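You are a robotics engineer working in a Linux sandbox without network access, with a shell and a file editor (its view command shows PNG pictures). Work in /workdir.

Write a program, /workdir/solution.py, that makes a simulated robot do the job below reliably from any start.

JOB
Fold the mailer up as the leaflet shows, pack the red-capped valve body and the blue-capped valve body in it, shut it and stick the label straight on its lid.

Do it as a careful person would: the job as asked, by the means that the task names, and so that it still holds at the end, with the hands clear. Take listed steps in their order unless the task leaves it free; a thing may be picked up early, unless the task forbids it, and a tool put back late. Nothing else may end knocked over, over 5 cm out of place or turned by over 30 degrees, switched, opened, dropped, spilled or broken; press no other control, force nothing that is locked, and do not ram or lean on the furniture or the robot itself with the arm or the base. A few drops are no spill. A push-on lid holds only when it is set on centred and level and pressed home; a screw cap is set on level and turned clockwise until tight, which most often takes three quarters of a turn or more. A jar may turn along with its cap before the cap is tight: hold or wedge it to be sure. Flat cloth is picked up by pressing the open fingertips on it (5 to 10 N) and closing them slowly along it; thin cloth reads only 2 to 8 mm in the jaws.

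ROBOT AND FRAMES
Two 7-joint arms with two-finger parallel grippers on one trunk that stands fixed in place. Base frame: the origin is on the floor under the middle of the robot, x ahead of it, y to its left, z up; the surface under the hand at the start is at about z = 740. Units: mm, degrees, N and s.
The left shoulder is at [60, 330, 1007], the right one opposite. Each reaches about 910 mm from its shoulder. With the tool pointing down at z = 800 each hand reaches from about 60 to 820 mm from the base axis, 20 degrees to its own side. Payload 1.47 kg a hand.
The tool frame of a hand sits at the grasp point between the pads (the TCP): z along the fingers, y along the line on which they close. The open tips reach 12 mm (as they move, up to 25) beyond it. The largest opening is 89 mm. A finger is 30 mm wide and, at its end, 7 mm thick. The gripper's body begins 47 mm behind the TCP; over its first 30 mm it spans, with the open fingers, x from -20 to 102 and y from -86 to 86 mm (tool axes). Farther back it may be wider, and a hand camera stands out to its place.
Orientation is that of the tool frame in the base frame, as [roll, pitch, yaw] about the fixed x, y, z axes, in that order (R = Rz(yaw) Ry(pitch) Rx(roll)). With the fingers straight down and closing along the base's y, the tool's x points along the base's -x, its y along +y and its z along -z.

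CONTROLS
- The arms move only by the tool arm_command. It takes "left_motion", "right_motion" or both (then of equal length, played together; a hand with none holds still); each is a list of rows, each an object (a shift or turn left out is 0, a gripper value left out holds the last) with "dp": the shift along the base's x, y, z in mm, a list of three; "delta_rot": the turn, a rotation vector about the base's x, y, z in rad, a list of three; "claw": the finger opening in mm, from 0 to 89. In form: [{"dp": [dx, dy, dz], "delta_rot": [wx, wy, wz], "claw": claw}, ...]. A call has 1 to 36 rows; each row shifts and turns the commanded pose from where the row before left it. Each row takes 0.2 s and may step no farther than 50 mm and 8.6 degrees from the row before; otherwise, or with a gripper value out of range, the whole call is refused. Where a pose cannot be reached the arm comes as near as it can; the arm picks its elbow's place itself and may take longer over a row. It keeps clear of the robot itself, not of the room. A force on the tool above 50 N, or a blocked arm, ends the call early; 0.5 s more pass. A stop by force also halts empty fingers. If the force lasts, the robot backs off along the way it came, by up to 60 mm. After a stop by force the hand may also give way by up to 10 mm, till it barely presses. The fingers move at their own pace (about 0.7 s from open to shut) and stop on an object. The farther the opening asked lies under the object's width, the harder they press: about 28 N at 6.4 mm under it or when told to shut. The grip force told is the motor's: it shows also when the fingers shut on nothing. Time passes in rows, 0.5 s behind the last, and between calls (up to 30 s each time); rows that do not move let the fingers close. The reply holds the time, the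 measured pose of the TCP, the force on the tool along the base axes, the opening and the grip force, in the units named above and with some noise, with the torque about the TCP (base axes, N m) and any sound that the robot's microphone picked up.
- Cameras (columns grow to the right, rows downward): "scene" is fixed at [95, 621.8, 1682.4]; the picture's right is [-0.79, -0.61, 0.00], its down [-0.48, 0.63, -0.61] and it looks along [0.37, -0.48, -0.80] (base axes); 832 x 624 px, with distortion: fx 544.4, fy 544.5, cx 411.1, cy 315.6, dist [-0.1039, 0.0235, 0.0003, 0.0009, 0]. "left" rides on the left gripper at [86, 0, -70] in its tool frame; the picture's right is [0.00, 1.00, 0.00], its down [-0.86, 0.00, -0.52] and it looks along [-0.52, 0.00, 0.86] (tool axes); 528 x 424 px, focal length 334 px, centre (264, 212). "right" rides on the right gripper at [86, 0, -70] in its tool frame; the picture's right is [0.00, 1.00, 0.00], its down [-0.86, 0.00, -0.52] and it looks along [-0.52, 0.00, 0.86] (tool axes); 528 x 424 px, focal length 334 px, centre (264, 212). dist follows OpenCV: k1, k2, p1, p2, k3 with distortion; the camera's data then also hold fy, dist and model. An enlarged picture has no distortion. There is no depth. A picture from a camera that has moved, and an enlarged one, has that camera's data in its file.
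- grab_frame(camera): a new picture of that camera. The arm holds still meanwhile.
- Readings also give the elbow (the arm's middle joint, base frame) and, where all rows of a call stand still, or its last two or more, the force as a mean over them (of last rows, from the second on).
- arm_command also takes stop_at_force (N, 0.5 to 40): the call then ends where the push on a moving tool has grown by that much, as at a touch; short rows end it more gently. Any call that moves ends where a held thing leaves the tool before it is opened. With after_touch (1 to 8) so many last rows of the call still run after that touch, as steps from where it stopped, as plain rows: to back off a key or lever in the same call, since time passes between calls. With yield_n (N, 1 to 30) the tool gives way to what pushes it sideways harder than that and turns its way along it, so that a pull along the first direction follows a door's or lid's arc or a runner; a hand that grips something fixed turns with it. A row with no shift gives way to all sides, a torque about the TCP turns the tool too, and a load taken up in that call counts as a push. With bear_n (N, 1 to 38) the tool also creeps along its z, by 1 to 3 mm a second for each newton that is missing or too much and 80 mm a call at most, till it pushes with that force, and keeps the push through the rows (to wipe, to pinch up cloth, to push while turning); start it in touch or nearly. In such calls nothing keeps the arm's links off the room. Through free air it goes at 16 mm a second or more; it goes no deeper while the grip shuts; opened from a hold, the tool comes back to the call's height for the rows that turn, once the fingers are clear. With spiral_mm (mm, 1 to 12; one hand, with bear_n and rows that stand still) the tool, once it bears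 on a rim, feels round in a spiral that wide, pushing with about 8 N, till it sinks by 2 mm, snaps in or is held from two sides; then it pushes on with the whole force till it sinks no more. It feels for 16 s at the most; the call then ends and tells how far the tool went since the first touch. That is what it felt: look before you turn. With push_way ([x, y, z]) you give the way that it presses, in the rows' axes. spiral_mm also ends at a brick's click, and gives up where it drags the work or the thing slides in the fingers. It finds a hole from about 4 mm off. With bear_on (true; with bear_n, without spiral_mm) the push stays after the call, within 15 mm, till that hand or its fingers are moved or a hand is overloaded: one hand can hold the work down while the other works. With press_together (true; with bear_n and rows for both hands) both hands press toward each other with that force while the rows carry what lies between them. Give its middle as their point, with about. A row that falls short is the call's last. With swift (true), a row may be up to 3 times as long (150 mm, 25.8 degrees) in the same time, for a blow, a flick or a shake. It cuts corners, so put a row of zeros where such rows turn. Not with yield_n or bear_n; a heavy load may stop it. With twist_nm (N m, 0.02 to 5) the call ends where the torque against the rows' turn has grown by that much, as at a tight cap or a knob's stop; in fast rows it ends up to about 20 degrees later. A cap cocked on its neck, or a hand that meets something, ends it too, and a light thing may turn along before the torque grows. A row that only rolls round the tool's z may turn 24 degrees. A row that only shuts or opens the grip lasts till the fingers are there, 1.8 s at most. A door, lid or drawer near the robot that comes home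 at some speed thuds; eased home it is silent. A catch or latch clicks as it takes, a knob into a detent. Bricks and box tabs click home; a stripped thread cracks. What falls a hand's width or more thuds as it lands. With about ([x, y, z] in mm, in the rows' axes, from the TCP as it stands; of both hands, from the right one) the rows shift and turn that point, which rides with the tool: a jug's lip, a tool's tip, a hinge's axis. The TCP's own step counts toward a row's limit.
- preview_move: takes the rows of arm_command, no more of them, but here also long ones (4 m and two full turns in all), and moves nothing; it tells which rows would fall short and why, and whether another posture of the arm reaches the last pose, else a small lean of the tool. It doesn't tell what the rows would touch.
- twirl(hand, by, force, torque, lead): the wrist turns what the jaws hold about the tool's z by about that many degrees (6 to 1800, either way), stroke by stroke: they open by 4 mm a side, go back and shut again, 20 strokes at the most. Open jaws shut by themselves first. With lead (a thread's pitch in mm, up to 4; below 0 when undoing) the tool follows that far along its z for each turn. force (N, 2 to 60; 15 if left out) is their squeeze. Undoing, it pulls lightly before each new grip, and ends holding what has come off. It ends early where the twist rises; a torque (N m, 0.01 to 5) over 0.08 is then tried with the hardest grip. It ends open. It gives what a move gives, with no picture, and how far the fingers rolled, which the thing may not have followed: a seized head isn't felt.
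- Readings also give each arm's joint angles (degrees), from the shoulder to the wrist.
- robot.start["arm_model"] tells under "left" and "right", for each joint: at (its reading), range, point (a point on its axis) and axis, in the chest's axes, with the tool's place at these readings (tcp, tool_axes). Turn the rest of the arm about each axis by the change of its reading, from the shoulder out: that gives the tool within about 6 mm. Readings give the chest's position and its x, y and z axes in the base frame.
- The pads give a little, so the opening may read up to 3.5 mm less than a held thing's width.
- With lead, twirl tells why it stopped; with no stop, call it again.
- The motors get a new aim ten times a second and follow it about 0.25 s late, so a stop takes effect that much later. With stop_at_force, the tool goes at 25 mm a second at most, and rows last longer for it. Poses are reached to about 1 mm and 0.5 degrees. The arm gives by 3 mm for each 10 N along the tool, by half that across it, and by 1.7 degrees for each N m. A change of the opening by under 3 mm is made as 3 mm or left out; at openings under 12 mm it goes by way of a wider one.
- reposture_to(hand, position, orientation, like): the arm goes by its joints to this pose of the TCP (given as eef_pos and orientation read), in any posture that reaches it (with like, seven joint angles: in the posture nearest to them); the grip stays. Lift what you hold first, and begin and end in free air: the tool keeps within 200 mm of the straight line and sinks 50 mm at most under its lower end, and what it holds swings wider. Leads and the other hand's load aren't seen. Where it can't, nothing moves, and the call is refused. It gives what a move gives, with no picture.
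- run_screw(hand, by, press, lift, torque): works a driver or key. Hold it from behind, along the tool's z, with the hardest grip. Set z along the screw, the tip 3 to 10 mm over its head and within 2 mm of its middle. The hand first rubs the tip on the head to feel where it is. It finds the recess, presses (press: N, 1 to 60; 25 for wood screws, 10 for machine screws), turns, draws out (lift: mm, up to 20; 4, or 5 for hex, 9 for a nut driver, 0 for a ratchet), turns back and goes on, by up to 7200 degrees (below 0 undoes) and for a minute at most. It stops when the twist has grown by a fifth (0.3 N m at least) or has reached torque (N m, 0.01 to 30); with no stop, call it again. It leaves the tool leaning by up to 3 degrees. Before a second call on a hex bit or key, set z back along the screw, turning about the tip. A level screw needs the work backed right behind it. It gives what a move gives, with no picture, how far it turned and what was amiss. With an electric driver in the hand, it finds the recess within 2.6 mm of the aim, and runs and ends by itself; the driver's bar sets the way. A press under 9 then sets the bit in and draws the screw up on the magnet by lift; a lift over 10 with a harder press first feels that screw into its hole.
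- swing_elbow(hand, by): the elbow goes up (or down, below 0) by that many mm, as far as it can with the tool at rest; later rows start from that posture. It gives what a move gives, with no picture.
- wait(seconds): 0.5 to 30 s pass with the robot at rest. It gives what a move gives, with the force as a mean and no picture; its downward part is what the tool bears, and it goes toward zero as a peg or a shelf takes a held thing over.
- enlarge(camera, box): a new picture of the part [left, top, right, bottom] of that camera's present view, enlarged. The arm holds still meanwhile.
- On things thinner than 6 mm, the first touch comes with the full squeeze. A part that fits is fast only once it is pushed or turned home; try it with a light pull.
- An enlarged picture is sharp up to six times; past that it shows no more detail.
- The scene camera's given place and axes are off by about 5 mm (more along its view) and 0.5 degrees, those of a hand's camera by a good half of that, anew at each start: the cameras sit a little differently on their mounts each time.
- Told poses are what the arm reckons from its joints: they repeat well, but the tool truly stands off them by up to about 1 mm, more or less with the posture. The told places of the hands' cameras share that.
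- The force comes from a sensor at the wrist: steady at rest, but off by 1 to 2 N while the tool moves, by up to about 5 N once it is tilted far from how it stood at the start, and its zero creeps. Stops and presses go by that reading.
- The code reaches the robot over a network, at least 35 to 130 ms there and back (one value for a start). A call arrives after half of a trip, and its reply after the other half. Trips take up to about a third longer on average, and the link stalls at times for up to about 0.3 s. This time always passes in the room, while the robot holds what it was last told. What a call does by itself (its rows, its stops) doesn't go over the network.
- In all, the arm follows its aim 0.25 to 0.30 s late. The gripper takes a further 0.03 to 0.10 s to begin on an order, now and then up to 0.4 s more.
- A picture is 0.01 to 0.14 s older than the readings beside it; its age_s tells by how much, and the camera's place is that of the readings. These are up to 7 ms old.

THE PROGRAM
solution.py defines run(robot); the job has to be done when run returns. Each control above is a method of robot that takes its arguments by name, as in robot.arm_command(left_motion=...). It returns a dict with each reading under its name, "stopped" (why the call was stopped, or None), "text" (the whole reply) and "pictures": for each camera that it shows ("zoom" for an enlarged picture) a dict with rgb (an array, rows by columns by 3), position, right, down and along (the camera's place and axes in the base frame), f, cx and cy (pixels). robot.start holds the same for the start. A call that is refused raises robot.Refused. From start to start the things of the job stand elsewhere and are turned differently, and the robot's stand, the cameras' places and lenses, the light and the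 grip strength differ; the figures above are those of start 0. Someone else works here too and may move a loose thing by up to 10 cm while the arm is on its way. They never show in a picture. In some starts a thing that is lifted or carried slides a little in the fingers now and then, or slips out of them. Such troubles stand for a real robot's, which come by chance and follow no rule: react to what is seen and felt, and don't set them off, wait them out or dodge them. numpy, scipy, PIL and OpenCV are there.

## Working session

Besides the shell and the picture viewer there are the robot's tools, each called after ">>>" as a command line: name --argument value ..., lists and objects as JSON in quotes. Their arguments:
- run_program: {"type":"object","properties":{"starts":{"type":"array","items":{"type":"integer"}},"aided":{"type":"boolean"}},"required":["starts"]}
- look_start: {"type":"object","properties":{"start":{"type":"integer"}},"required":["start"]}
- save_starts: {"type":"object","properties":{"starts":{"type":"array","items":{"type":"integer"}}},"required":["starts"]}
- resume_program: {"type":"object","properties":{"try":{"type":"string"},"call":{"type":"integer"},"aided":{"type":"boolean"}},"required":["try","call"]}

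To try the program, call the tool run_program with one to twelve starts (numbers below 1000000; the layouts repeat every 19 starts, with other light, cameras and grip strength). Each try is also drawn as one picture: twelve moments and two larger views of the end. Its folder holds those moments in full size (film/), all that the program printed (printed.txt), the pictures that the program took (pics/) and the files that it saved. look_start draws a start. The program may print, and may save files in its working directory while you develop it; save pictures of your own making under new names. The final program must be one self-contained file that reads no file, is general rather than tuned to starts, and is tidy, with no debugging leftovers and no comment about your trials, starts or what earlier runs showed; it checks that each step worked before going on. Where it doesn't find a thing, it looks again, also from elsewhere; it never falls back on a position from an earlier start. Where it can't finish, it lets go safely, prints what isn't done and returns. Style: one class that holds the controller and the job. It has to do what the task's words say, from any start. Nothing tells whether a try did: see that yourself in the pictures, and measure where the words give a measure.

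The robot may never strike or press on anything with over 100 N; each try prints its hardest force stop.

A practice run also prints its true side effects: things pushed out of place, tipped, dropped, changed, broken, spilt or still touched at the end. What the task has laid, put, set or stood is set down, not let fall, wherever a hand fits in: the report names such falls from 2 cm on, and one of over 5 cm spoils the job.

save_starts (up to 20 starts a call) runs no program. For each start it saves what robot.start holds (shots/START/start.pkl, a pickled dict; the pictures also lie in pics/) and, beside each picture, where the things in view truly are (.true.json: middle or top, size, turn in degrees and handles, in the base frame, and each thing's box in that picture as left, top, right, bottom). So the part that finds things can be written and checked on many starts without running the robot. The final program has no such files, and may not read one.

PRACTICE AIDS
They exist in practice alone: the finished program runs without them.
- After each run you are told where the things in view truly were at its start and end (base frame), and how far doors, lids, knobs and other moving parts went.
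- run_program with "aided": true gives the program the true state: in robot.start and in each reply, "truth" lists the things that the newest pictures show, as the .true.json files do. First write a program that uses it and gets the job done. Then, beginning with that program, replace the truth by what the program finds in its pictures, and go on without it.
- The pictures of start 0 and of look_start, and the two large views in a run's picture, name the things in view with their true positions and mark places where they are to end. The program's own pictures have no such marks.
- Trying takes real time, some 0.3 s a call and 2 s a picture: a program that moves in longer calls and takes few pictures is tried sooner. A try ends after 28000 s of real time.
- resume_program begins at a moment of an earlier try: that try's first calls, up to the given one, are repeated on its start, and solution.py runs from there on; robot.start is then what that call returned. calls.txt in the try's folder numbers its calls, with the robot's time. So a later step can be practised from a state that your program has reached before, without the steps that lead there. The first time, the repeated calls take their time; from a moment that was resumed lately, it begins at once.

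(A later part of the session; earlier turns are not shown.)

```bash
cd /workdir; ls dev | head -80; wc -l dev/{head,vision,arms,see,fold,lid,label,tail}.py; cat dev/head.py dev/arms.py
```

```text
arms.py
b
base.py
const.py
core.py
devtail.py
e1.py
e2.py
e3.py
e4.py
e5.py
e6.py
e7.py
e8.py
e9.py
ed.py
fin
final_a.py
fold.py
fold_old.py
g
geo.py
head.py
ikx.py
label.py
lay.py
layouts.pkl
lid.py
lid_old.py
lint.py
mk
mock.py
mont.py
off.py
p
pp
ps
rec.py
rs
scan.py
see.py
tail.py
u.py
v1
v2
vision.py
vt.py
vw.py
x1.py
x2.py
x3.py
x4.py
x5.py
x6.py
x7.py
  115 dev/head.py
  240 dev/vision.py
  239 dev/arms.py
  216 dev/see.py
  282 dev/fold.py
   85 dev/lid.py
  136 dev/label.py
    4 dev/tail.py
 1317 total
"""Fold the mailer, pack the two valve bodies in it, shut it and label it.

Things are found by fitting their outlines to the hand cameras' pictures. The work is laid out in the mailer's own
frame: u to its right, v toward its lid and z up from the bench, in mm. A pose on the bench is (x, y, yaw), and a
waypoint of a hand is (position, axes, opening), where None keeps a value as it is.
"""
import math
import re

import cv2
import numpy as np
from scipy.ndimage import map_coordinates
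from scipy.spatial.transform import Rotation

HANDS = ('left', 'right')
SIDE = {'left': -1, 'right': 1}
OTHER = {'left': 'right', 'right': 'left'}
OPEN = 89.0
TABLE = 740.0
STILL = (None, None, None)
X, Y, Z = np.eye(3)
Trouble = RuntimeError


# -------------------------------------------------------------------- geometry

def vec(*values):
    return np.array(values, float)


def unit(v):
    return np.asarray(v, float) / np.linalg.norm(v)


def sin(deg):
    return math.sin(math.radians(deg))


def cos(deg):
    return math.cos(math.radians(deg))


def wrap(angle, middle=0, period=360):
    return (angle - middle + period / 2) % period - period / 2 + middle


def turn(axis, deg):
    return Rotation.from_rotvec(unit(axis) * math.radians(deg)).as_matrix()


def rotation(start, end):
    """The rotation vector that takes one set of axes to another."""
    return Rotation.from_matrix(end @ start.T).as_rotvec()


def frame(z, x):
    """Tool axes with the fingers along z and the camera on the side of x."""
    z = unit(z)
    x = unit(np.asarray(x, float) - z * np.dot(z, x))
    return np.column_stack([x, np.cross(z, x), z])


def reach(width):
    """How far the fingertips stand beyond the TCP at this opening."""
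    return math.sqrt(55 ** 2 - (width / 2 - 9) ** 2) - 29.9


def shifted(waypoint, by):
    return waypoint[0] + by, *waypoint[1:]


def backed(waypoint, by):
    """A waypoint drawn back along the fingers."""
    return shifted(waypoint, -by * waypoint[1][:, 2])


def lattice(ranges, steps):
    """Evenly spaced poses or places within the ranges."""
    lines = [np.linspace(a, b, math.ceil((b - a) / step) + 1) for (a, b), step in zip(ranges, steps)]
    return np.stack(np.meshgrid(*lines), -1).reshape(-1, len(lines))


def posed(points, poses):
    """Points of a shape in the base frame, for one pose or an array of them."""
    x, y, yaw = np.moveaxis(np.asarray(poses, float)[..., None], -2, 0)
    c, s = np.cos(np.radians(yaw)), np.sin(np.radians(yaw))
    u, v, z = points.T
    return np.stack([x + c * u - s * v, y + s * u + c * v, TABLE + z + 0 * x], -1)


def outline(shape, spacing):
    """Points along the faces' edges, with the way along each edge and the way out of its face."""
    points, along, out = [], [], []
    for face in shape:
        ends = np.roll(face, -1, 0)
        normal = unit(np.cross(face, ends).sum(0))
        for a, b in zip(face, ends):
            n = max(1, round(np.linalg.norm(b - a) / spacing))
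            points += [a + (b - a) * (k + .5) / n for k in range(n)]
            along += [unit(b - a)] * n
            out += [np.cross(unit(b - a), normal)] * n
    return np.array(points), np.array(along), np.array(out)


def clearance(shape, poses, points):
    """How far each base-frame point lies outside the shape's plan, for each of its poses."""
    plan = np.zeros((300, 300), 'u1')
    for face in shape:
        cv2.fillPoly(plan, [np.rint(face[:, :2] / 5 + 150).astype('i4')], 1)
    room = 5 * (cv2.distanceTransform(1 - plan, cv2.DIST_L2, 5) - cv2.distanceTransform(plan, cv2.DIST_L2, 5))
    poses = np.reshape(poses, (-1, 1, 3))
    local = ((points[:, :2] - poses[..., :2]) @ (1, 1j)) * np.exp(-1j * np.radians(poses[..., 2]))
    return np.nan_to_num(sample(room, np.stack([local.real, local.imag], -1) / 5 + 150), nan=300)


class Packer:
    """The controller of both arms, and the job."""

    def __init__(self, robot):
        self.robot = robot
        self.model = robot.start['arm_model']
        self.now = robot.start                              # the newest readings
        self.heard = ''                                     # the replies since the last tab clicked home
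        self.aim = {h: self.relaxed(h) for h in HANDS}      # each hand's commanded position and axes
        self.held = {}                                      # the opening under which a hand has lost what it holds
        self.depth = dict.fromkeys(HANDS, 44.0)             # how high on the front wall each hand has it
        self.mount = {h: np.zeros(6) for h in HANDS}        # each camera's offset on its mount
        self.bench = {}                                     # the bench's colour in each camera
        self.edge = None                                    # the x of the bench's front edge
        self.at = {}                                        # the poses of the things found
        self.origin = self.axes = None                      # the mailer's frame
        self.shape = BLANK                                  # how the mailer looks now
        self.loose = list(VALVES)                           # the valves still to be packed
        self.slew = None                                    # the right hand's angle to the label, while it has that

    # ---------------------------------------------------------------- moving

    def pose(self, hand):
        return (vec(*self.now[hand + '_eef_pos']),
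                Rotation.from_euler('xyz', self.now[hand + '_orientation'], degrees=True).as_matrix())

    def force(self, hand):
        return vec(*self.now[hand + '_wrist_force'])

    def width(self, hand):
        return self.now[hand + '_width']

    def relaxed(self, hand):
        """The commanded pose, reckoned from the measured one and the arm's give."""
        p, r = self.pose(hand)
        f = r.T @ self.force(hand)
        if np.linalg.norm(f) < 2:
            return p, r
        give = Rotation.from_rotvec(-math.radians(1.7) * vec(*self.now[hand + '_moment']))
        return p - r @ (f * vec(.15, .15, .3)), give.as_matrix() @ r

    @staticmethod
    def rows(knots):
        return [{'dp': (q - p).tolist(), 'delta_rot': rotation(r, s).tolist(),
                 **({} if width is None else {'claw': float(width)})}
                for (p, r, _), (q, s, width) in zip(knots, knots[1:])]

    def subdivide(self, paths, step, swing):
        """The hands' paths from their aims on, cut into equally many rows of at most step mm and swing degrees."""
        knots = {h: [(*self.aim[h], None)] for h in paths}
        for i in range(max(map(len, paths.values()))):
            legs = {}
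            for h, path in paths.items():
                (p0, r0, _), (p, r, width) = knots[h][-1], path[min(i, len(path) - 1)]
                legs[h] = p0, r0, 0 * p0 if p is None else p - p0, 0 * p0 if r is None else rotation(r0, r), width
            n = max(1, *(math.ceil(max(np.linalg.norm(d) / step, np.degrees(np.linalg.norm(w)) / swing) - 1e-6)
                         for _, _, d, w, _ in legs.values()))
            for h, (p0, r0, d, w, width) in legs.items():
                knots[h] += [(p0 + d * k, Rotation.from_rotvec(w * k).as_matrix() @ r0, width)
                             for k in np.arange(1, n + 1) / n]
        return knots

    def move(self, paths, step=45, swing=8, roughly=False, **options):
        """Play each hand's waypoints (roughly: skip those out of reach). Tells whether a wanted touch ended it."""
        paths = {h: p if isinstance(p, list) else [p] for h, p in paths.items()}
        for h in paths:
            p, r = self.relaxed(h)
            if np.linalg.norm(p - self.aim[h][0]) > 4 or np.linalg.norm(rotation(self.aim[h][1], r)) > .06:
                self.aim[h] = p, r
        knots = self.subdivide(paths, step, swing)
        count = max(map(len, knots.values())) - 1
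        for first in range(0, count, 36):
            motions = {h + '_motion': self.rows(k[first:first + 37]) for h, k in knots.items()}
            self.now = self.robot.arm_command(**motions, **options)
            self.heard += self.now['text']
            cut = re.search(r'row (\d+).*(left the tool|short by)', self.now['text'])
            if cut or self.now['stopped']:
                self.aim = {h: self.relaxed(h) for h in HANDS}
                break
        else:
            self.aim.update({h: self.relaxed(h) if options else knots[h][-1][:2] for h in paths})
        if any(self.width(h) < least for h, least in self.held.items()):
            raise Trouble('the grip is lost')
        if cut and re.search(r'left the tool|short by [0-5]\.\d mm and [0-2]\.', self.now['text']):
            # Card that slides off a pad, or a row that only nearly gets there, ends a call too. Play the rest.
            rest = {h: k[first + int(cut[1]) + (cut[2] == 'short by'):] for h, k in knots.items()}
            return all(rest.values()) and self.move(rest, min(step + 1, 49), min(swing + .1, 8.5), roughly, **options)
        if cut and not roughly:
            raise Trouble('an arm does not reach')
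        if cut and any(path[1:] for path in paths.values()):
            return self.move({h: path[1:] or path for h, path in paths.items()}, step, swing, roughly)
        if self.now['stopped'] and 'as was asked' not in self.now['text']:
            raise Trouble('a hand meets something')
        return bool(self.now['stopped'])

    def wait(self, seconds):
        self.now = self.robot.wait(seconds=seconds)

    def closes(self, hand, width):
        """Give the fingers time to bend the card between them. Tells whether they get under this opening."""
        for _ in range(4):
            if self.width(hand) >= width:
                self.move({hand: [STILL] * 4})
        return self.width(hand) < width

    def reaches(self, hand, waypoints):
        """Whether the arm can follow these waypoints from its present posture."""
        rows = self.rows([(p, r, None) for p, r, *_ in (self.aim[hand], *waypoints)])
        return 'short by' not in self.robot.preview_move(**{hand + '_motion': rows})['text']

    @staticmethod
    def in_reach(hand, p, r):
        """A position, drawn in toward the shoulder if the arm would be stretched there."""
        stretch = p - 247 * r[:, 2] - vec(60, -330 * SIDE[hand], 1007)
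        return p - unit(stretch * (1, 1, 0)) * 1.2 * max(0, np.linalg.norm(stretch) - 660)

    def lifted(self, hand, height):
        """The hand's aim, raised to at least this height over the bench."""
        p, r = self.aim[hand]
        p = vec(*p[:2], max(p[2], TABLE + height))
        return self.in_reach(hand, p, r) if height > 200 else p, r, None

    def withdraw(self, *hands):
        """Raise these hands and take them out to their own sides."""
        paths = {}
        for h in hands:
            p, r, _ = up = self.lifted(h, 320)
            aside = vec(np.clip(p[0], 400, 450), -SIDE[h] * max(300, -SIDE[h] * p[1]), p[2])
            paths[h] = [self.lifted(h, 190), up, (aside, r, None)]
        self.move(paths, roughly=True)

    def travel(self, hand, poses):
        """Go through free air to the first pose, in a posture that suits the ones after it."""
        p, r, _ = poses[0]
        over = self.in_reach(hand, vec(*p[:2], max(p[2], TABLE + 320)), r)
        q = self.posture(hand, [(over, r)] + poses)[1][0]
        if self.aim[hand][0][2] < TABLE + 315:
            self.move({hand: [self.lifted(hand, 190), self.lifted(hand, 320)]}, roughly=True)
        higher = self.lifted(hand, 390)
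        aside = vec(430, -260 * SIDE[hand], higher[0][2]), frame(-Z, X), vec(25, 0, 0, 120, 0, 60, 25)
        for detour in None, higher, (over + 70 * Z, r, q), aside:
            if detour:
                self.swing(hand, *detour)
            if self.swing(hand, over, r, q):
                self.move({hand: poses[0]}, roughly=True)
                return
        raise Trouble(f'the {hand} arm finds no way')

    def swing(self, hand, p, r, q):
        """Go by the joints to a pose, in a posture like q. Tells whether the robot found a way."""
        like = self.now[hand + '_joint angles'] if q is None else q.tolist()
        orientation = Rotation.from_matrix(r).as_euler('xyz', degrees=True).tolist()
        try:
            self.now = self.robot.reposture_to(hand=hand, position=p.tolist(), orientation=orientation, like=like)
        except self.robot.Refused:
            return False
        self.aim[hand] = self.relaxed(hand) if self.now['stopped'] else (p, r)
        return not self.now['stopped']

    # ---------------------------------------------------------------- choosing postures

    def kinematics(self, hand, q):
        """Tool position, tool axes, Jacobian and joint places at the joint angles q."""
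        m = self.model[hand]
        r, t, points, axes = np.eye(3), vec(*self.now['chest position']), [], []
        steps = Rotation.from_rotvec(np.array(m['axis']) * np.radians(q - m['at'])[:, None]).as_matrix()
        for point, axis, step in zip(np.array(m['point']), m['axis'], steps):
            points.append(r @ point + t)
            axes.append(r @ axis)
            t = t + r @ (point - step @ point)
            r = r @ step
        p, points, axes = r @ m['tcp'] + t, np.array(points), np.array(axes)
        return p, r @ np.array(m['tool_axes']).T, np.vstack([np.cross(axes, p - points).T / 300, axes.T]), points

    def solve(self, hand, q, p, r, rounds):
        """Joint angles near q that reach a pose and keep off the limits, and the error left in mm."""
        low, high = np.array(self.model[hand]['range']).T
        for i in range(rounds):
            at, axes, jacobian, _ = self.kinematics(hand, q)
            error = np.r_[(p - at) / 300, rotation(axes, r)]
            inverse = jacobian.T @ np.linalg.inv(jacobian @ jacobian.T + 2e-3 * np.eye(6))
            strain = q * vec(0, 0, 1, 0, .3, 0, 0) + 60 * ((2 * q - low - high) / (high - low)) ** 9
            pull = -.15 * strain * (i < rounds - 5)
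            dq = np.degrees(inverse @ error) + pull - inverse @ jacobian @ pull
            q = np.clip(q + dq / max(1, np.abs(dq).max() / 25), low, high)
        return q, 300 * np.linalg.norm(error)

    def posture(self, hand, poses):
        """A score and the joint angles for the freest way in which the arm can follow these poses."""
        low, high = np.array(self.model[hand]['range']).T
        now, options = vec(*self.now[hand + '_joint angles']), []
        for q in [now] + [vec(30, 20, 0, 110, bend, 60, roll) for bend in (-60, 60) for roll in (-130, 0, 130)]:
            path, miss = [], 0
            for pose in poses:
                q, error = self.solve(hand, q, *pose[:2], 12 if path else 30)
                path.append(q)
                miss = max(miss, error)
            room = min(25, np.minimum(path - low, high - path).min())
            elbow = min(self.kinematics(hand, angles)[3][3, 2] for angles in path)
            awkward = max(0, TABLE + 400 - elbow) / 3 + np.abs(path[0] - now).max() / 60 + 15 * (path[0][5] < 0)
            options.append((room - 3 * miss - awkward, path))
        return max(options, key=lambda option: option[0])

    def gap(self, left, right):
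        """The least distance between the two arms' links at these joint angles."""
        links = []
        for hand, q in zip(HANDS, (left, right)):
            p, r, _, joints = self.kinematics(hand, q)
            knots = [joints[0], joints[3], joints[5], p - 247 * r[:, 2], p - 150 * r[:, 2]]
            links.append(np.vstack([np.linspace(a, b, 8) for a, b in zip(knots, knots[1:])]))
        return np.linalg.norm(links[0][:, None] - links[1], axis=2).min()

    def ease(self, plans):
        """How freely both arms can follow their lists of poses side by side."""
        (a, left), (b, right) = (self.posture(h, plans[h]) for h in HANDS)
        return min(a, b, (min(self.gap(p, q) for p in left[1:] for q in right[1:]) - 140) / 2)

    # ---------------------------------------------------------------- the mailer's frame

    def lay(self, pose):
        """Take a pose as the mailer's."""
        self.at['mailer'] = vec(*pose[:2], wrap(pose[2], -90))
        self.origin, self.axes = vec(*pose[:2], TABLE), turn(Z, pose[2])

    def place(self, u, v, z):
        return self.origin + self.axes @ vec(u, v, z)

    def local(self, p):
        return self.axes.T @ (p - self.origin)

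    def carried(self, waypoint, pose):
        """A waypoint on the mailer, when that has come to another pose."""
        r = turn(Z, pose[2]) @ self.axes.T
        return vec(*pose[:2], TABLE) + r @ (waypoint[0] - self.origin), r @ waypoint[1], None

    def tool(self, point, along, camera, width=0.0, pad=0):
        """The waypoint that puts the fingertips' middle, or the end of pad -1 or 1, at a point of this frame."""
        r = self.axes @ frame(along, camera)
        return self.place(*point) - r @ vec(0, pad * width / 2, reach(width) - 1.5 * abs(pad)), r, width
```

```bash
cd /workdir; cat dev/fold.py
```

```text
    # ---------------------------------------------------------------- holding the mailer

    def press(self, hand, force):
        """Hold the card down under the fingertips."""
        p, r = self.aim[hand]
        home = unit(vec(60, -330 * SIDE[hand], p[2]) - p)
        way = unit(.3 * home + .6 * r[:, 2] - .4 * Z)
        self.move({hand: [STILL] * 7}, bear_n=force, push_way=way.tolist(), bear_on=True)

    def wall_grip(self, hand, angle=90, width=0, pitch=0):
        """The waypoint of a hand on the front wall, with the floor pitched up about the back crease."""
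        s, span = SIDE[hand], 2 * CREASE + min(pitch / 20, 3)
        tilt = turn(X, 90 - angle - pitch)
        hinge = vec(60 * s, CREASE - span * cos(pitch), 1.4 + span * sin(pitch))
        return self.tool(hinge + tilt @ (self.depth[hand] * Z), tilt @ vec(-s * sin(30), 0, -cos(30)), -s * X, width)

    def corner_grip(self, hand, angle=90, width=0):
        """The waypoint of a hand on the front wall that leans out of the lid's way."""
        s, tilt = SIDE[hand], turn(X, 90 - angle)
        point = vec(48 * s, -CREASE, 1.4) + tilt @ ((9 + self.depth[hand]) * Z)
        return self.tool(point, tilt @ vec(-s * sin(42), 0, -cos(42)), s * X, width)

    def take_wall(self, hand, view, grip, later):
        """Pinch the front wall, which stands only part way up until a hand or a side keeps it upright."""
        angle, width = 90, 44
        if self.shape is REAR or self.shape is SLACK:
            stands = slant(view, self.at['mailer'], FRONT_PANELS[:1], -CREASE, range(-90, -29, 2))
            angle, width = np.interp(stands, (30, 52), (50, 80)), 72
        over = grip(hand, angle, width)
        self.travel(hand, [shifted(backed(over, 70), 30 * Z), over, *later])
        self.move({hand: [over] + [grip(hand, angle, 20)] * 3}, step=25)
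        self.move({hand: [grip(hand, angle)] * 3})
        if not self.closes(hand, 6) or self.width(hand) < 1.5:
            raise Trouble('the front wall is not in the fingers')
        self.held[hand] = 1.5
        self.depth[hand] += (self.pose(hand)[0] - self.aim[hand][0])[2] / sin(angle)
        self.move({hand: grip(hand)}, swing=4)
        if self.shape is SLACK:
            self.shape = STANDING

    def let_go(self, hand):
        self.held.pop(hand, None)
        here = *self.aim[hand], min(self.width(hand) + 27, OPEN)
        if here[0][2] < TABLE + 250:
            self.move({hand: [backed(here, 4)] * 3 + [shifted(backed(here, 70), 30 * Z)]}, step=30, roughly=True)
        self.withdraw(hand)

    def release(self):
        for hand in list(self.held):
            self.let_go(hand)

    def slide(self, hand, way):
        """Take the mailer along a route by its front wall."""
        if (way != self.at['mailer']).any():
            self.move({hand: [self.carried(self.aim[hand], pose) for pose in way[[7, -1]]]}, step=14, swing=4)
            self.lay(way[-1])

    def steady(self, hand, stage, grip, later=list):
        """Have the other hand hold the mailer at a place for this stage, and give this hand's view of it."""
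        holder = OTHER[hand]
        if hand not in self.held:
            self.withdraw(hand)
        view = None if holder in self.held else self.locate(holder)
        way = self.route(stage, self.shape, self.at['mailer'], self.loose)
        if view:
            self.depth[holder] = 44
            self.take_wall(holder, view, grip, [self.carried(grip(holder), pose) for pose in way[3::4]] +
                           [self.carried(waypoint, way[-1]) for waypoint in later()])
        if hand in self.held:
            self.let_go(hand)
        self.slide(holder, way)
        view = self.locate(hand)
        if np.linalg.norm(self.aim[holder][0] - grip(holder)[0]) > 20:
            raise Trouble('the mailer has moved in the fingers')
        return view

    # ---------------------------------------------------------------- the front and back walls

    def lifting_pad(self, style, angle, radius, lean, width=44, off=1.5):
        """The waypoint that puts one pad's end behind the front wall, when that stands at an angle."""
        _, u, camera, _ = style
        point = u, -CREASE - radius * cos(angle) - off * sin(angle), 1.4 + radius * sin(angle) - off * cos(angle)
        return self.tool(point, (0, sin(lean), -cos(lean)), camera * X, width, camera)

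    def lifting_plans(self, style):
        """The main waypoints of the hand that lifts the front wall and of the one that holds the floor."""
        hand, u, _, lean = style
        start = self.lifting_pad(style, 0, 85, 4.5, off=-6)
        hold = self.tool((u, -2, 14), (0, -sin(lean), -cos(lean)), Y, OPEN)
        return {hand: [shifted(start, self.axes @ vec(100 * SIDE[hand], -40, 160)), start,
                       self.lifting_pad(style, 0, 92, 46), self.lifting_pad(style, 100, 62, 46)],
                OTHER[hand]: [shifted(hold, self.axes @ vec(-70 * SIDE[hand], 20, 130)), hold]}

    def lifting_style(self):
        """The lifting hand, its u, its camera's side and the holder's lean that suit the arms best."""
        styles = [(h, SIDE[h] * u, -SIDE[h] * camera, lean) for lean in (17, 25) for h in HANDS
                  for u, camera in ((32, 1), (-32, 1), (32, -1), (70, 1), (-70, 1), (70, -1))]
        return max(styles, key=lambda s: min(self.ease(self.lifting_plans(s)), 4) - s[3] / 4 - abs(s[1]) / 15)

    def front_wall(self):
        if self.shape is BLANK:
            self.crease_front()
        if slant(self.locate('left'), self.at['mailer'], FRONT_PANELS, -CREASE, range(-100, 1, 2)) < 40:
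            self.shape = BLANK
            raise Trouble('the front wall does not stay up')

    def crease_front(self):
        """Lift the front wall by its edge and crease it, while the other hand holds the floor."""
        def pad(*place, **options):
            return self.lifting_pad(style, *place, **options)

        self.make_room()
        self.withdraw(*HANDS)
        style, before = self.lifting_style(), self.at['mailer']
        hand, holder, plans = style[0], OTHER[style[0]], self.lifting_plans(style)
        for h in plans:
            self.travel(h, plans[h])
        self.move({hand: shifted(plans[hand][1], 50 * Z), holder: shifted(plans[holder][1], 60 * Z)})
        self.wait(1)
        if not self.matches(*map(self.view, HANDS)) or np.abs(self.at['mailer'] - before).max() > 8:
            self.withdraw(*HANDS)
            self.find(holder, 'mailer')
            self.lay(self.at['mailer'])
            raise Trouble('the mailer has moved')
        self.move({holder: self.lifting_plans(style)[holder][1]})
        self.press(holder, 29)
        brace = np.clip(6 - self.force(holder) @ self.axes[:, 1], 0, 7) * .7  # against the lifting hand's push
        self.move({holder: shifted((*self.aim[holder], None), -brace * self.axes[:, 1])},
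                  step=1, bear_n=31, push_way=[0, 0, -1], bear_on=True)
        level = self.start_crease(style)
        self.wait(2)
        self.move({hand: [pad(27, 88, 28), pad(12, 92, 42)]}, step=10)
        self.move({hand: [shifted(pad(0, radius, 46, off=-5.5), level * Z) for radius in (92, 62)]}, step=12)
        sweep = [pad(a, 62, 46, np.interp(a, (28, 58), (44, 14))) for a in np.linspace(16, 104, 12)]
        self.move({hand: sweep}, step=14)
        self.wait(4)
        self.shape = REAR
        self.move({hand: sweep[-2:6:-1] + [backed(sweep[7], 60)]}, step=20)
        self.move({holder: self.lifted(holder, 40)}, step=6)
        self.withdraw(*HANDS)

    def start_crease(self, style):
        """Press a pad on the front wall's edge and raise it by friction. Gives the bench's level as felt."""
        def edge(angle, radius=74, off=1.5):
            return self.lifting_pad(style, angle, radius, 4.5 + .6 * angle, off=off)

        def inward(angle):
            return self.axes @ vec(0, cos(angle), -sin(angle))

        hand, start, near = style[0], edge(0, 85, -6), edge(0, 77)
        for _ in range(4):
            self.move({hand: [shifted(start, 25 * Z), start]}, step=20)
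            touched = self.move({hand: shifted(start, -9 * Z)}, step=2, stop_at_force=2)
            level = self.pose(hand)[0][2] if touched else start[0][2] - 5.6
            self.move({hand: [(vec(*p[:2], level), r, None) for p, r, _ in (start, near)]}, step=3)
            self.move({hand: [STILL] * 7}, bear_n=10, push_way=inward(10).tolist())
            for a, b in (0, 10), (10, 21), (21, 32):
                way, p = inward((a + b) / 2), self.pose(hand)[0]
                if (p - edge(a)[0]) @ way > 8:
                    break
                offset = p - edge(a)[0] + ((self.aim[hand][0] - p) @ way) * way
                arc = [shifted(edge(c), offset) for c in np.linspace(a, b, 5)[1:]]
                self.move({hand: arc}, bear_n=12, push_way=way.tolist())
            else:
                if self.force(hand) @ way < -6:
                    return level - start[0][2] + 6
            self.move({hand: shifted(start, 40 * Z)}, step=20)
        raise Trouble('the front wall does not lift')

    def back_wall(self):
        """Pin the far end and turn the floor over about the back crease, so that the back wall stays up."""
        def pitched(pitch):
            return self.wall_grip('left', np.interp(pitch, (0, 20, 90, 130), (88, 78, 25, 0)), 0, pitch)

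        self.steady('right', 'back wall', self.wall_grip, lambda: map(pitched, range(0, 131, 26)))
        pin = self.tool((55, 250, 18), (-cos(58) * cos(8), -cos(58) * sin(8), -sin(58)), (-.14, .99, 0))
        arc = [pitched(p) for p in range(0, 131, 10)]
        if not self.reaches('left', arc):
            raise Trouble('the left arm needs another posture')
        self.travel('right', [shifted(pin, 70 * Z), pin])
        self.move({'right': pin})
        self.press('right', 28)
        self.move({'left': arc}, step=16)
        self.wait(4)
        self.move({'left': arc[-2:7:-1]}, step=22)
        self.move({'right': [shifted(pin, self.axes @ by) for by in ((20, 0, 15), (130, 0, 130))]}, 25, roughly=True)
        self.withdraw('right')
        self.move({'left': arc[7::-1] + [self.wall_grip('left')]}, step=22)
        self.shape = STANDING
        if self.lean(self.locate('right')) < 45:
            raise Trouble('the back wall does not stay up')

    # ---------------------------------------------------------------- the ears and the sides

    def hold_tray(self, hand):
        self.steady(hand, 'sides', self.wall_grip, lambda: [self.rolled(self.wall_grip(OTHER[hand]), SIDE[hand], 42)])

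    def rolled(self, waypoint, s, angle):
        """The waypoint carried along when the side s of the tray is raised by an angle."""
        pivot, r = self.place(-109 * s, 0, 0), turn(self.axes[:, 1], -s * angle)
        return pivot + r @ (waypoint[0] - pivot), r @ waypoint[1], waypoint[2]

    def sloped(self, s, u, v, z, width=0):
        """The waypoint of a hand that reaches in from the side s at 45 degrees."""
        return self.tool((u * s, v, z), (-s, 0, -1), Z, width)

    def ears(self, hand):
        """Swing the two ears of one side in, one after the other, and push both home."""
        def at(u, v, width, z=17):
            return self.sloped(SIDE[hand], u, v, z, width)

        def fold(sign, start):
            push = [at(115.3 + 31 * cos(a), sign * (28 - 31 * sin(a)), 40) for a in (0, 25, 45, 62)]
            return [at(180, start, 40, 45), at(170, start, 40), at(146, start, 40), *push]

        self.hold_tray(hand)
        front, back = fold(-1, -40), fold(1, 52)
        both = [at(172, 2, 40, 22), at(170, 1, 84, 22), at(138, 1, 84, 19), at(134, 1, 44, 19)]
        home = [at(105, 1, 42, 20), at(80, 1, 36, 22)]
        self.travel(hand, [shifted(front[0], 110 * Z), front[2], back[2], home[-1]])
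        for stroke in front, [at(172, -2, 40, 22)] + back, both, home:
            self.move({hand: stroke}, step=14)
        self.wait(4)
        self.move({hand: [at(84, 1, 20, 22), at(150, 1, 20, 40), at(190, 1, 20, 130)]}, step=25)
        if self.stands_out(hand, [upright((120, -48), (146, -48), 74) + 15 * Z, *hinged([EAR + 8 * X], CREASE, 60)]):
            raise Trouble('an ear still stands out')

    def side(self, hand):
        """Tip the tray so that a finger gets under its side flap, curl the flap up and lock it."""
        def curl(angle, radius, roll=0):
            corner = vec(-109, 0) + 217.2 * vec(cos(roll), sin(roll)) + radius * vec(cos(angle), sin(angle))
            return self.sloped(s, corner[0] + 10.6, -12, corner[1] - 9.2)

        s, holder = SIDE[hand], OTHER[hand]
        self.hold_tray(hand)
        grip, rolls = (*self.aim[holder], None), range(42, -1, -7)
        under = [curl(22, 190, 42), curl(24, 120, 42)]
        over = [curl(*c) for c in zip((65, 80, 95, 106, 114, 122, 130), (114, 113, 113, 114, 110, 99, 87))]
        self.travel(hand, [shifted(under[0], self.axes @ vec(60 * s, 0, 0)), under[1], over[1], over[-1]])
        self.move({holder: [self.rolled(grip, s, roll) for roll in rolls[-2::-1]]}, step=20, swing=4)
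        self.move({hand: under}, step=25)
        self.move({hand: [curl(a, 118, roll) for a, roll in zip((42, 44, 46, 48, 50, 50, 50), rolls)],
                   holder: [self.rolled(grip, s, roll) for roll in rolls]}, step=16, swing=4)
        self.move({hand: over}, step=16)
        load = self.force(hand)
        self.wait(2)
        self.move({hand: over[-2:0:-1] + [self.sloped(s, 190, -12, 130), self.sloped(s, 215, -12, 200)]}, step=25)
        if np.linalg.norm(load - self.force(hand)) < 2:
            raise Trouble('the finger has missed the flap')
        if np.linalg.norm(self.force(holder)) > 15:
            raise Trouble('the mailer has moved in the fingers')
        self.lock_side(hand)
        self.shape = HALF if hand == 'left' else TRAY

    def lock_side(self, hand):
        """Straddle the curled flap, squeeze it round the ears and press on it until its tab clicks home."""
        def straddle(u, z, lean, width):
            along = turn(X, 16) @ vec(-s * sin(lean), 0, -cos(lean))
            return self.tool((u * s, 4, z), along, turn(X, 16) @ Y, width, s)

        s = SIDE[hand]
        over = [straddle(*p, 80) for p in zip((250, 250, 210, 162, 143), (175, 112, 105, 84, 64), (12, 12, 14, 18, 24))]
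        down = [straddle(*p) for p in ((127, 63, 23, 72), (112, 62, 22, 64), (111, 52, 13, 60), (111, 42, 5, 55))]
        shut = [straddle(*p) for p in ((111, 32, 3, 42), (110.5, 30, 2, 28), (110, 31, 0, 16), (109.6, 33, 0, 6))]
        self.travel(hand, [over[0], over[2], over[-1], shut[-1]])
        self.move({hand: over[1:]}, step=12, swing=4)
        self.move({hand: down}, step=12, swing=4)
        self.move({hand: [waypoint for waypoint in shut for _ in range(3)]}, step=8)
        for _ in range(4):
            self.closes(hand, 10.5)
            self.move({hand: [straddle(121, z, 0, 34) for z in (32, 32, 32, 100)]}, step=25)
            if 'click' not in self.heard:
                self.move({hand: [straddle(102, z, 0, 0) for z in (100, 100, 100, 88)]})
                self.move({hand: [STILL] * 8}, bear_n=15, push_way=[0, 0, -1])
            self.move({hand: self.lifted(hand, 130)})
            if 'click' in self.heard:
                self.heard = ''
                return
            again = [straddle(127, z, 0, 50) for z in (100, 100, 25, 25)] + [straddle(109.6, 25, 0, 8)] * 4
            self.move({hand: again}, step=20)
        raise Trouble('the tab does not go into its slot')
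```

```bash
cd /workdir; cat dev/lid.py dev/tail.py; cat dev/rs dev/ps dev/b dev/fin dev/e7.py
```

```text
    # ---------------------------------------------------------------- the lid

    def tuck(self):
        """Crease the tuck flap and push the back wall home with it."""
        def grip(lean, fold, width=0):
            crease = vec(-48, CREASE + 162.9 * cos(lean), 1.4 + 162.9 * sin(lean) + min(fold / 8, 4))
            along = vec(0, cos(lean + fold), sin(lean + fold))
            return self.tool(crease + 23 * along, -along * cos(50) + sin(50) * X, -X, width)

        lean = self.lean(self.steady('left', 'tuck', self.corner_grip))
        over, arc, off = grip(lean, 0, 84), [grip(lean, fold) for fold in range(0, 101, 10)], grip(90, 55, 30)
        self.travel('left', [backed(over, 70), over, *arc[2::2]])
        self.move({'left': [over] * 2 + [grip(lean, 0, 25)] * 3 + [arc[0]] * 3}, step=25)
        if not self.closes('left', 6) or self.width('left') < 1.5:
            raise Trouble('the tuck flap is not in the fingers')
        self.move({'left': arc[1:]}, step=14, swing=5)
        self.wait(4)
        self.move({'left': [grip(lean, 80), grip(lean + 8, 60), grip(85, 55), grip(97, 52)]}, step=14)
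        self.shape = AJAR
        self.move({'left': [grip(90, 55)] + [off] * 3 + [backed(off, 70)]}, step=22)
        self.withdraw('left')
        if self.stands_out('left', hinged([oblong(0, 96, 141, 230)], CREASE, 68)):
            self.shape = TRAY
            raise Trouble('the back wall does not stay upright')

    def wing(self, hand):
        """Sweep a wing of the lid forward with one pad and squeeze it against the lid."""
        def at(u, v, width, yaw, z=121):
            along = vec(-s * cos(yaw) * cos(12), -sin(yaw) * cos(12), -sin(12))
            return self.tool((u * s, v, z), along, Z, width, -s)

        s = SIDE[hand]
        self.steady(hand, hand + ' wing', self.corner_grip)
        behind = [at(215, 155, 60, 25, 130), at(140, 150, 60, 25, 108), at(142, 45, 60, 25)]
        forward = [at(140, 21, 60, 25), at(125, 6, 58, 25)]
        inward = [at(108, -1, 56, 25), at(90, -1, 54, 18), at(56, 2, 50, 0)]
        self.travel(hand, [shifted(behind[0], 60 * Z), behind[1], forward[-1], inward[-1]])
        for stroke in behind, forward, inward:
            self.move({hand: stroke}, step=14)
        self.move({hand: [at(56, 48 - width, width, 0) for width in (40, 30, 22, 22)]})
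        self.wait(4)
        away = [at(u, -27, OPEN, 0) for u in (56, 56, 190)]
        self.move({hand: [at(56, -5, 60, 0), *away, at(200, -27, OPEN, 0, 200)]}, step=20)
        self.withdraw(hand)
        if self.stands_out(hand, hinged([WING + 15 * X], CREASE, 90)):
            raise Trouble('the wing still stands out')
        self.slide(OTHER[hand], self.route('tuck' if hand == 'left' else 'label', AJAR, self.at['mailer']))

    def shut(self):
        """Span the lid and its tuck flap with the pads, lead the flap in behind the front wall and press down."""
        def contacts(angle, fold, back, front):
            lid, flap = (vec(0, -sin(a), cos(a)) for a in (angle, angle + fold))
            corner = vec(0, CREASE, 76.2) + 88.1 * lid
            return corner - back * lid - 1.4 * np.cross(X, lid), corner + front * flap - 1.4 * np.cross(X, flap)

        def spanning(*posture):
            a, b = contacts(*posture)
            return self.tool((a + b) / 2, np.cross(X, b - a), -X, np.linalg.norm(b - a))

        def on_lid(angle, back, width, lean=0):
            return self.tool(contacts(angle, 0, back, 0)[0], (0, sin(lean), -cos(lean)), -X, width, 1)

        def upright_at(v, z, width):
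            return self.tool((0, v, z), -Z, -X, width, 1)

        self.release()
        self.locate('right')
        start = upright_at(62, 200, 50)
        self.travel('right', [shifted(start, 40 * Z), start, spanning(50, 117, 30, 42), on_lid(90, 24, 62)])
        self.move({'right': [start, upright_at(57, 172, 48)]}, step=9)
        self.move({'right': [upright_at(52, 156, 42), spanning(2, 115, 14, 30)]}, step=9, swing=5)
        for stroke in ([(angle, 115, 14, 30) for angle in (8, 14, 20)],
                       [(26, 115, 15, 32), (32, 116, 17, 35), (38, 116, 20, 38)],
                       [(angle, fold, 20, 38) for angle, fold in zip((42, 46, 50, 54, 57), (116, 116, 114, 111, 108))]):
            self.move({'right': [spanning(*posture) for posture in stroke]}, step=9, swing=7)
        self.move({'right': [on_lid(59, 20, 54, 30), on_lid(64, 22, 62, 15), on_lid(70, 24, 62)]}, step=7, swing=6)
        self.move({'right': [on_lid(angle, 24, 62) for angle in (76, 82, 88)]}, step=7, swing=6)
        self.move({'right': [STILL] * 8}, bear_n=10)
        self.wait(4)
        self.move({'right': self.lifted('right', 150)}, step=10)
        self.withdraw('right')
        if self.stands_out('right', [upright((-80, -48), (80, -48), 20) + 90 * Z]):
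            raise Trouble('the lid is not down')
        self.shape = BOX


def run(robot):
    Packer(robot).run()
#!/bin/bash
# rs run start first last [extra.py]: builds solution.py to resume at a step, prints the call number
cd /workdir; d=runs/$1_start$2
t=$(awk -v k=$3 '$2=="####"&&$3==k{print $1; exit}' $d/log.txt)
awk -v t=$t '$4=="wait" && $2>t-0.6 && $2<t+0.6{print "resume at call", $1-1}' $d/calls.txt | tail -1
python3 - <<P
s=open('$d/state$3.pkl','rb').read()
x=open('dev/$5').read() if '$5' else ''
open('dev/e8.py','w').write('\n\nSTATE=%r\n%s\n\ndef run(robot):\n    b = Dev(robot); b.verbose = "${V:-}".split(); b.go($3, $4, STATE)\n'%(s,x))
P
dev/b e8.py
#!/bin/bash
# steps $2..$3 of start $1 in the newest run (or run $4)
cd /workdir/runs; n=${4:-$(ls | tail -1 | cut -d_ -f1)}; awk -v a=$2 -v b=${3:-$2} '$2=="####"{k=$3} k>=a&&k<=b' ${n}_start$1/log.txt | cut -c1-${W:-125} | head -${N:-110}
#!/bin/bash
cd /workdir; dev/mk head.py vision.py arms.py see.py fold.py lid.py label.py devtail.py const.py $1
#!/bin/bash
cd /workdir; dev/mk head.py vision.py arms.py see.py fold.py lid.py label.py tail.py; python3 dev/lint.py; awk 'length>120{print FILENAME": "FNR": "length}' solution.py; wc -l solution.py


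def run(robot):
    b = Dev(robot); b.go(0, 99)
```

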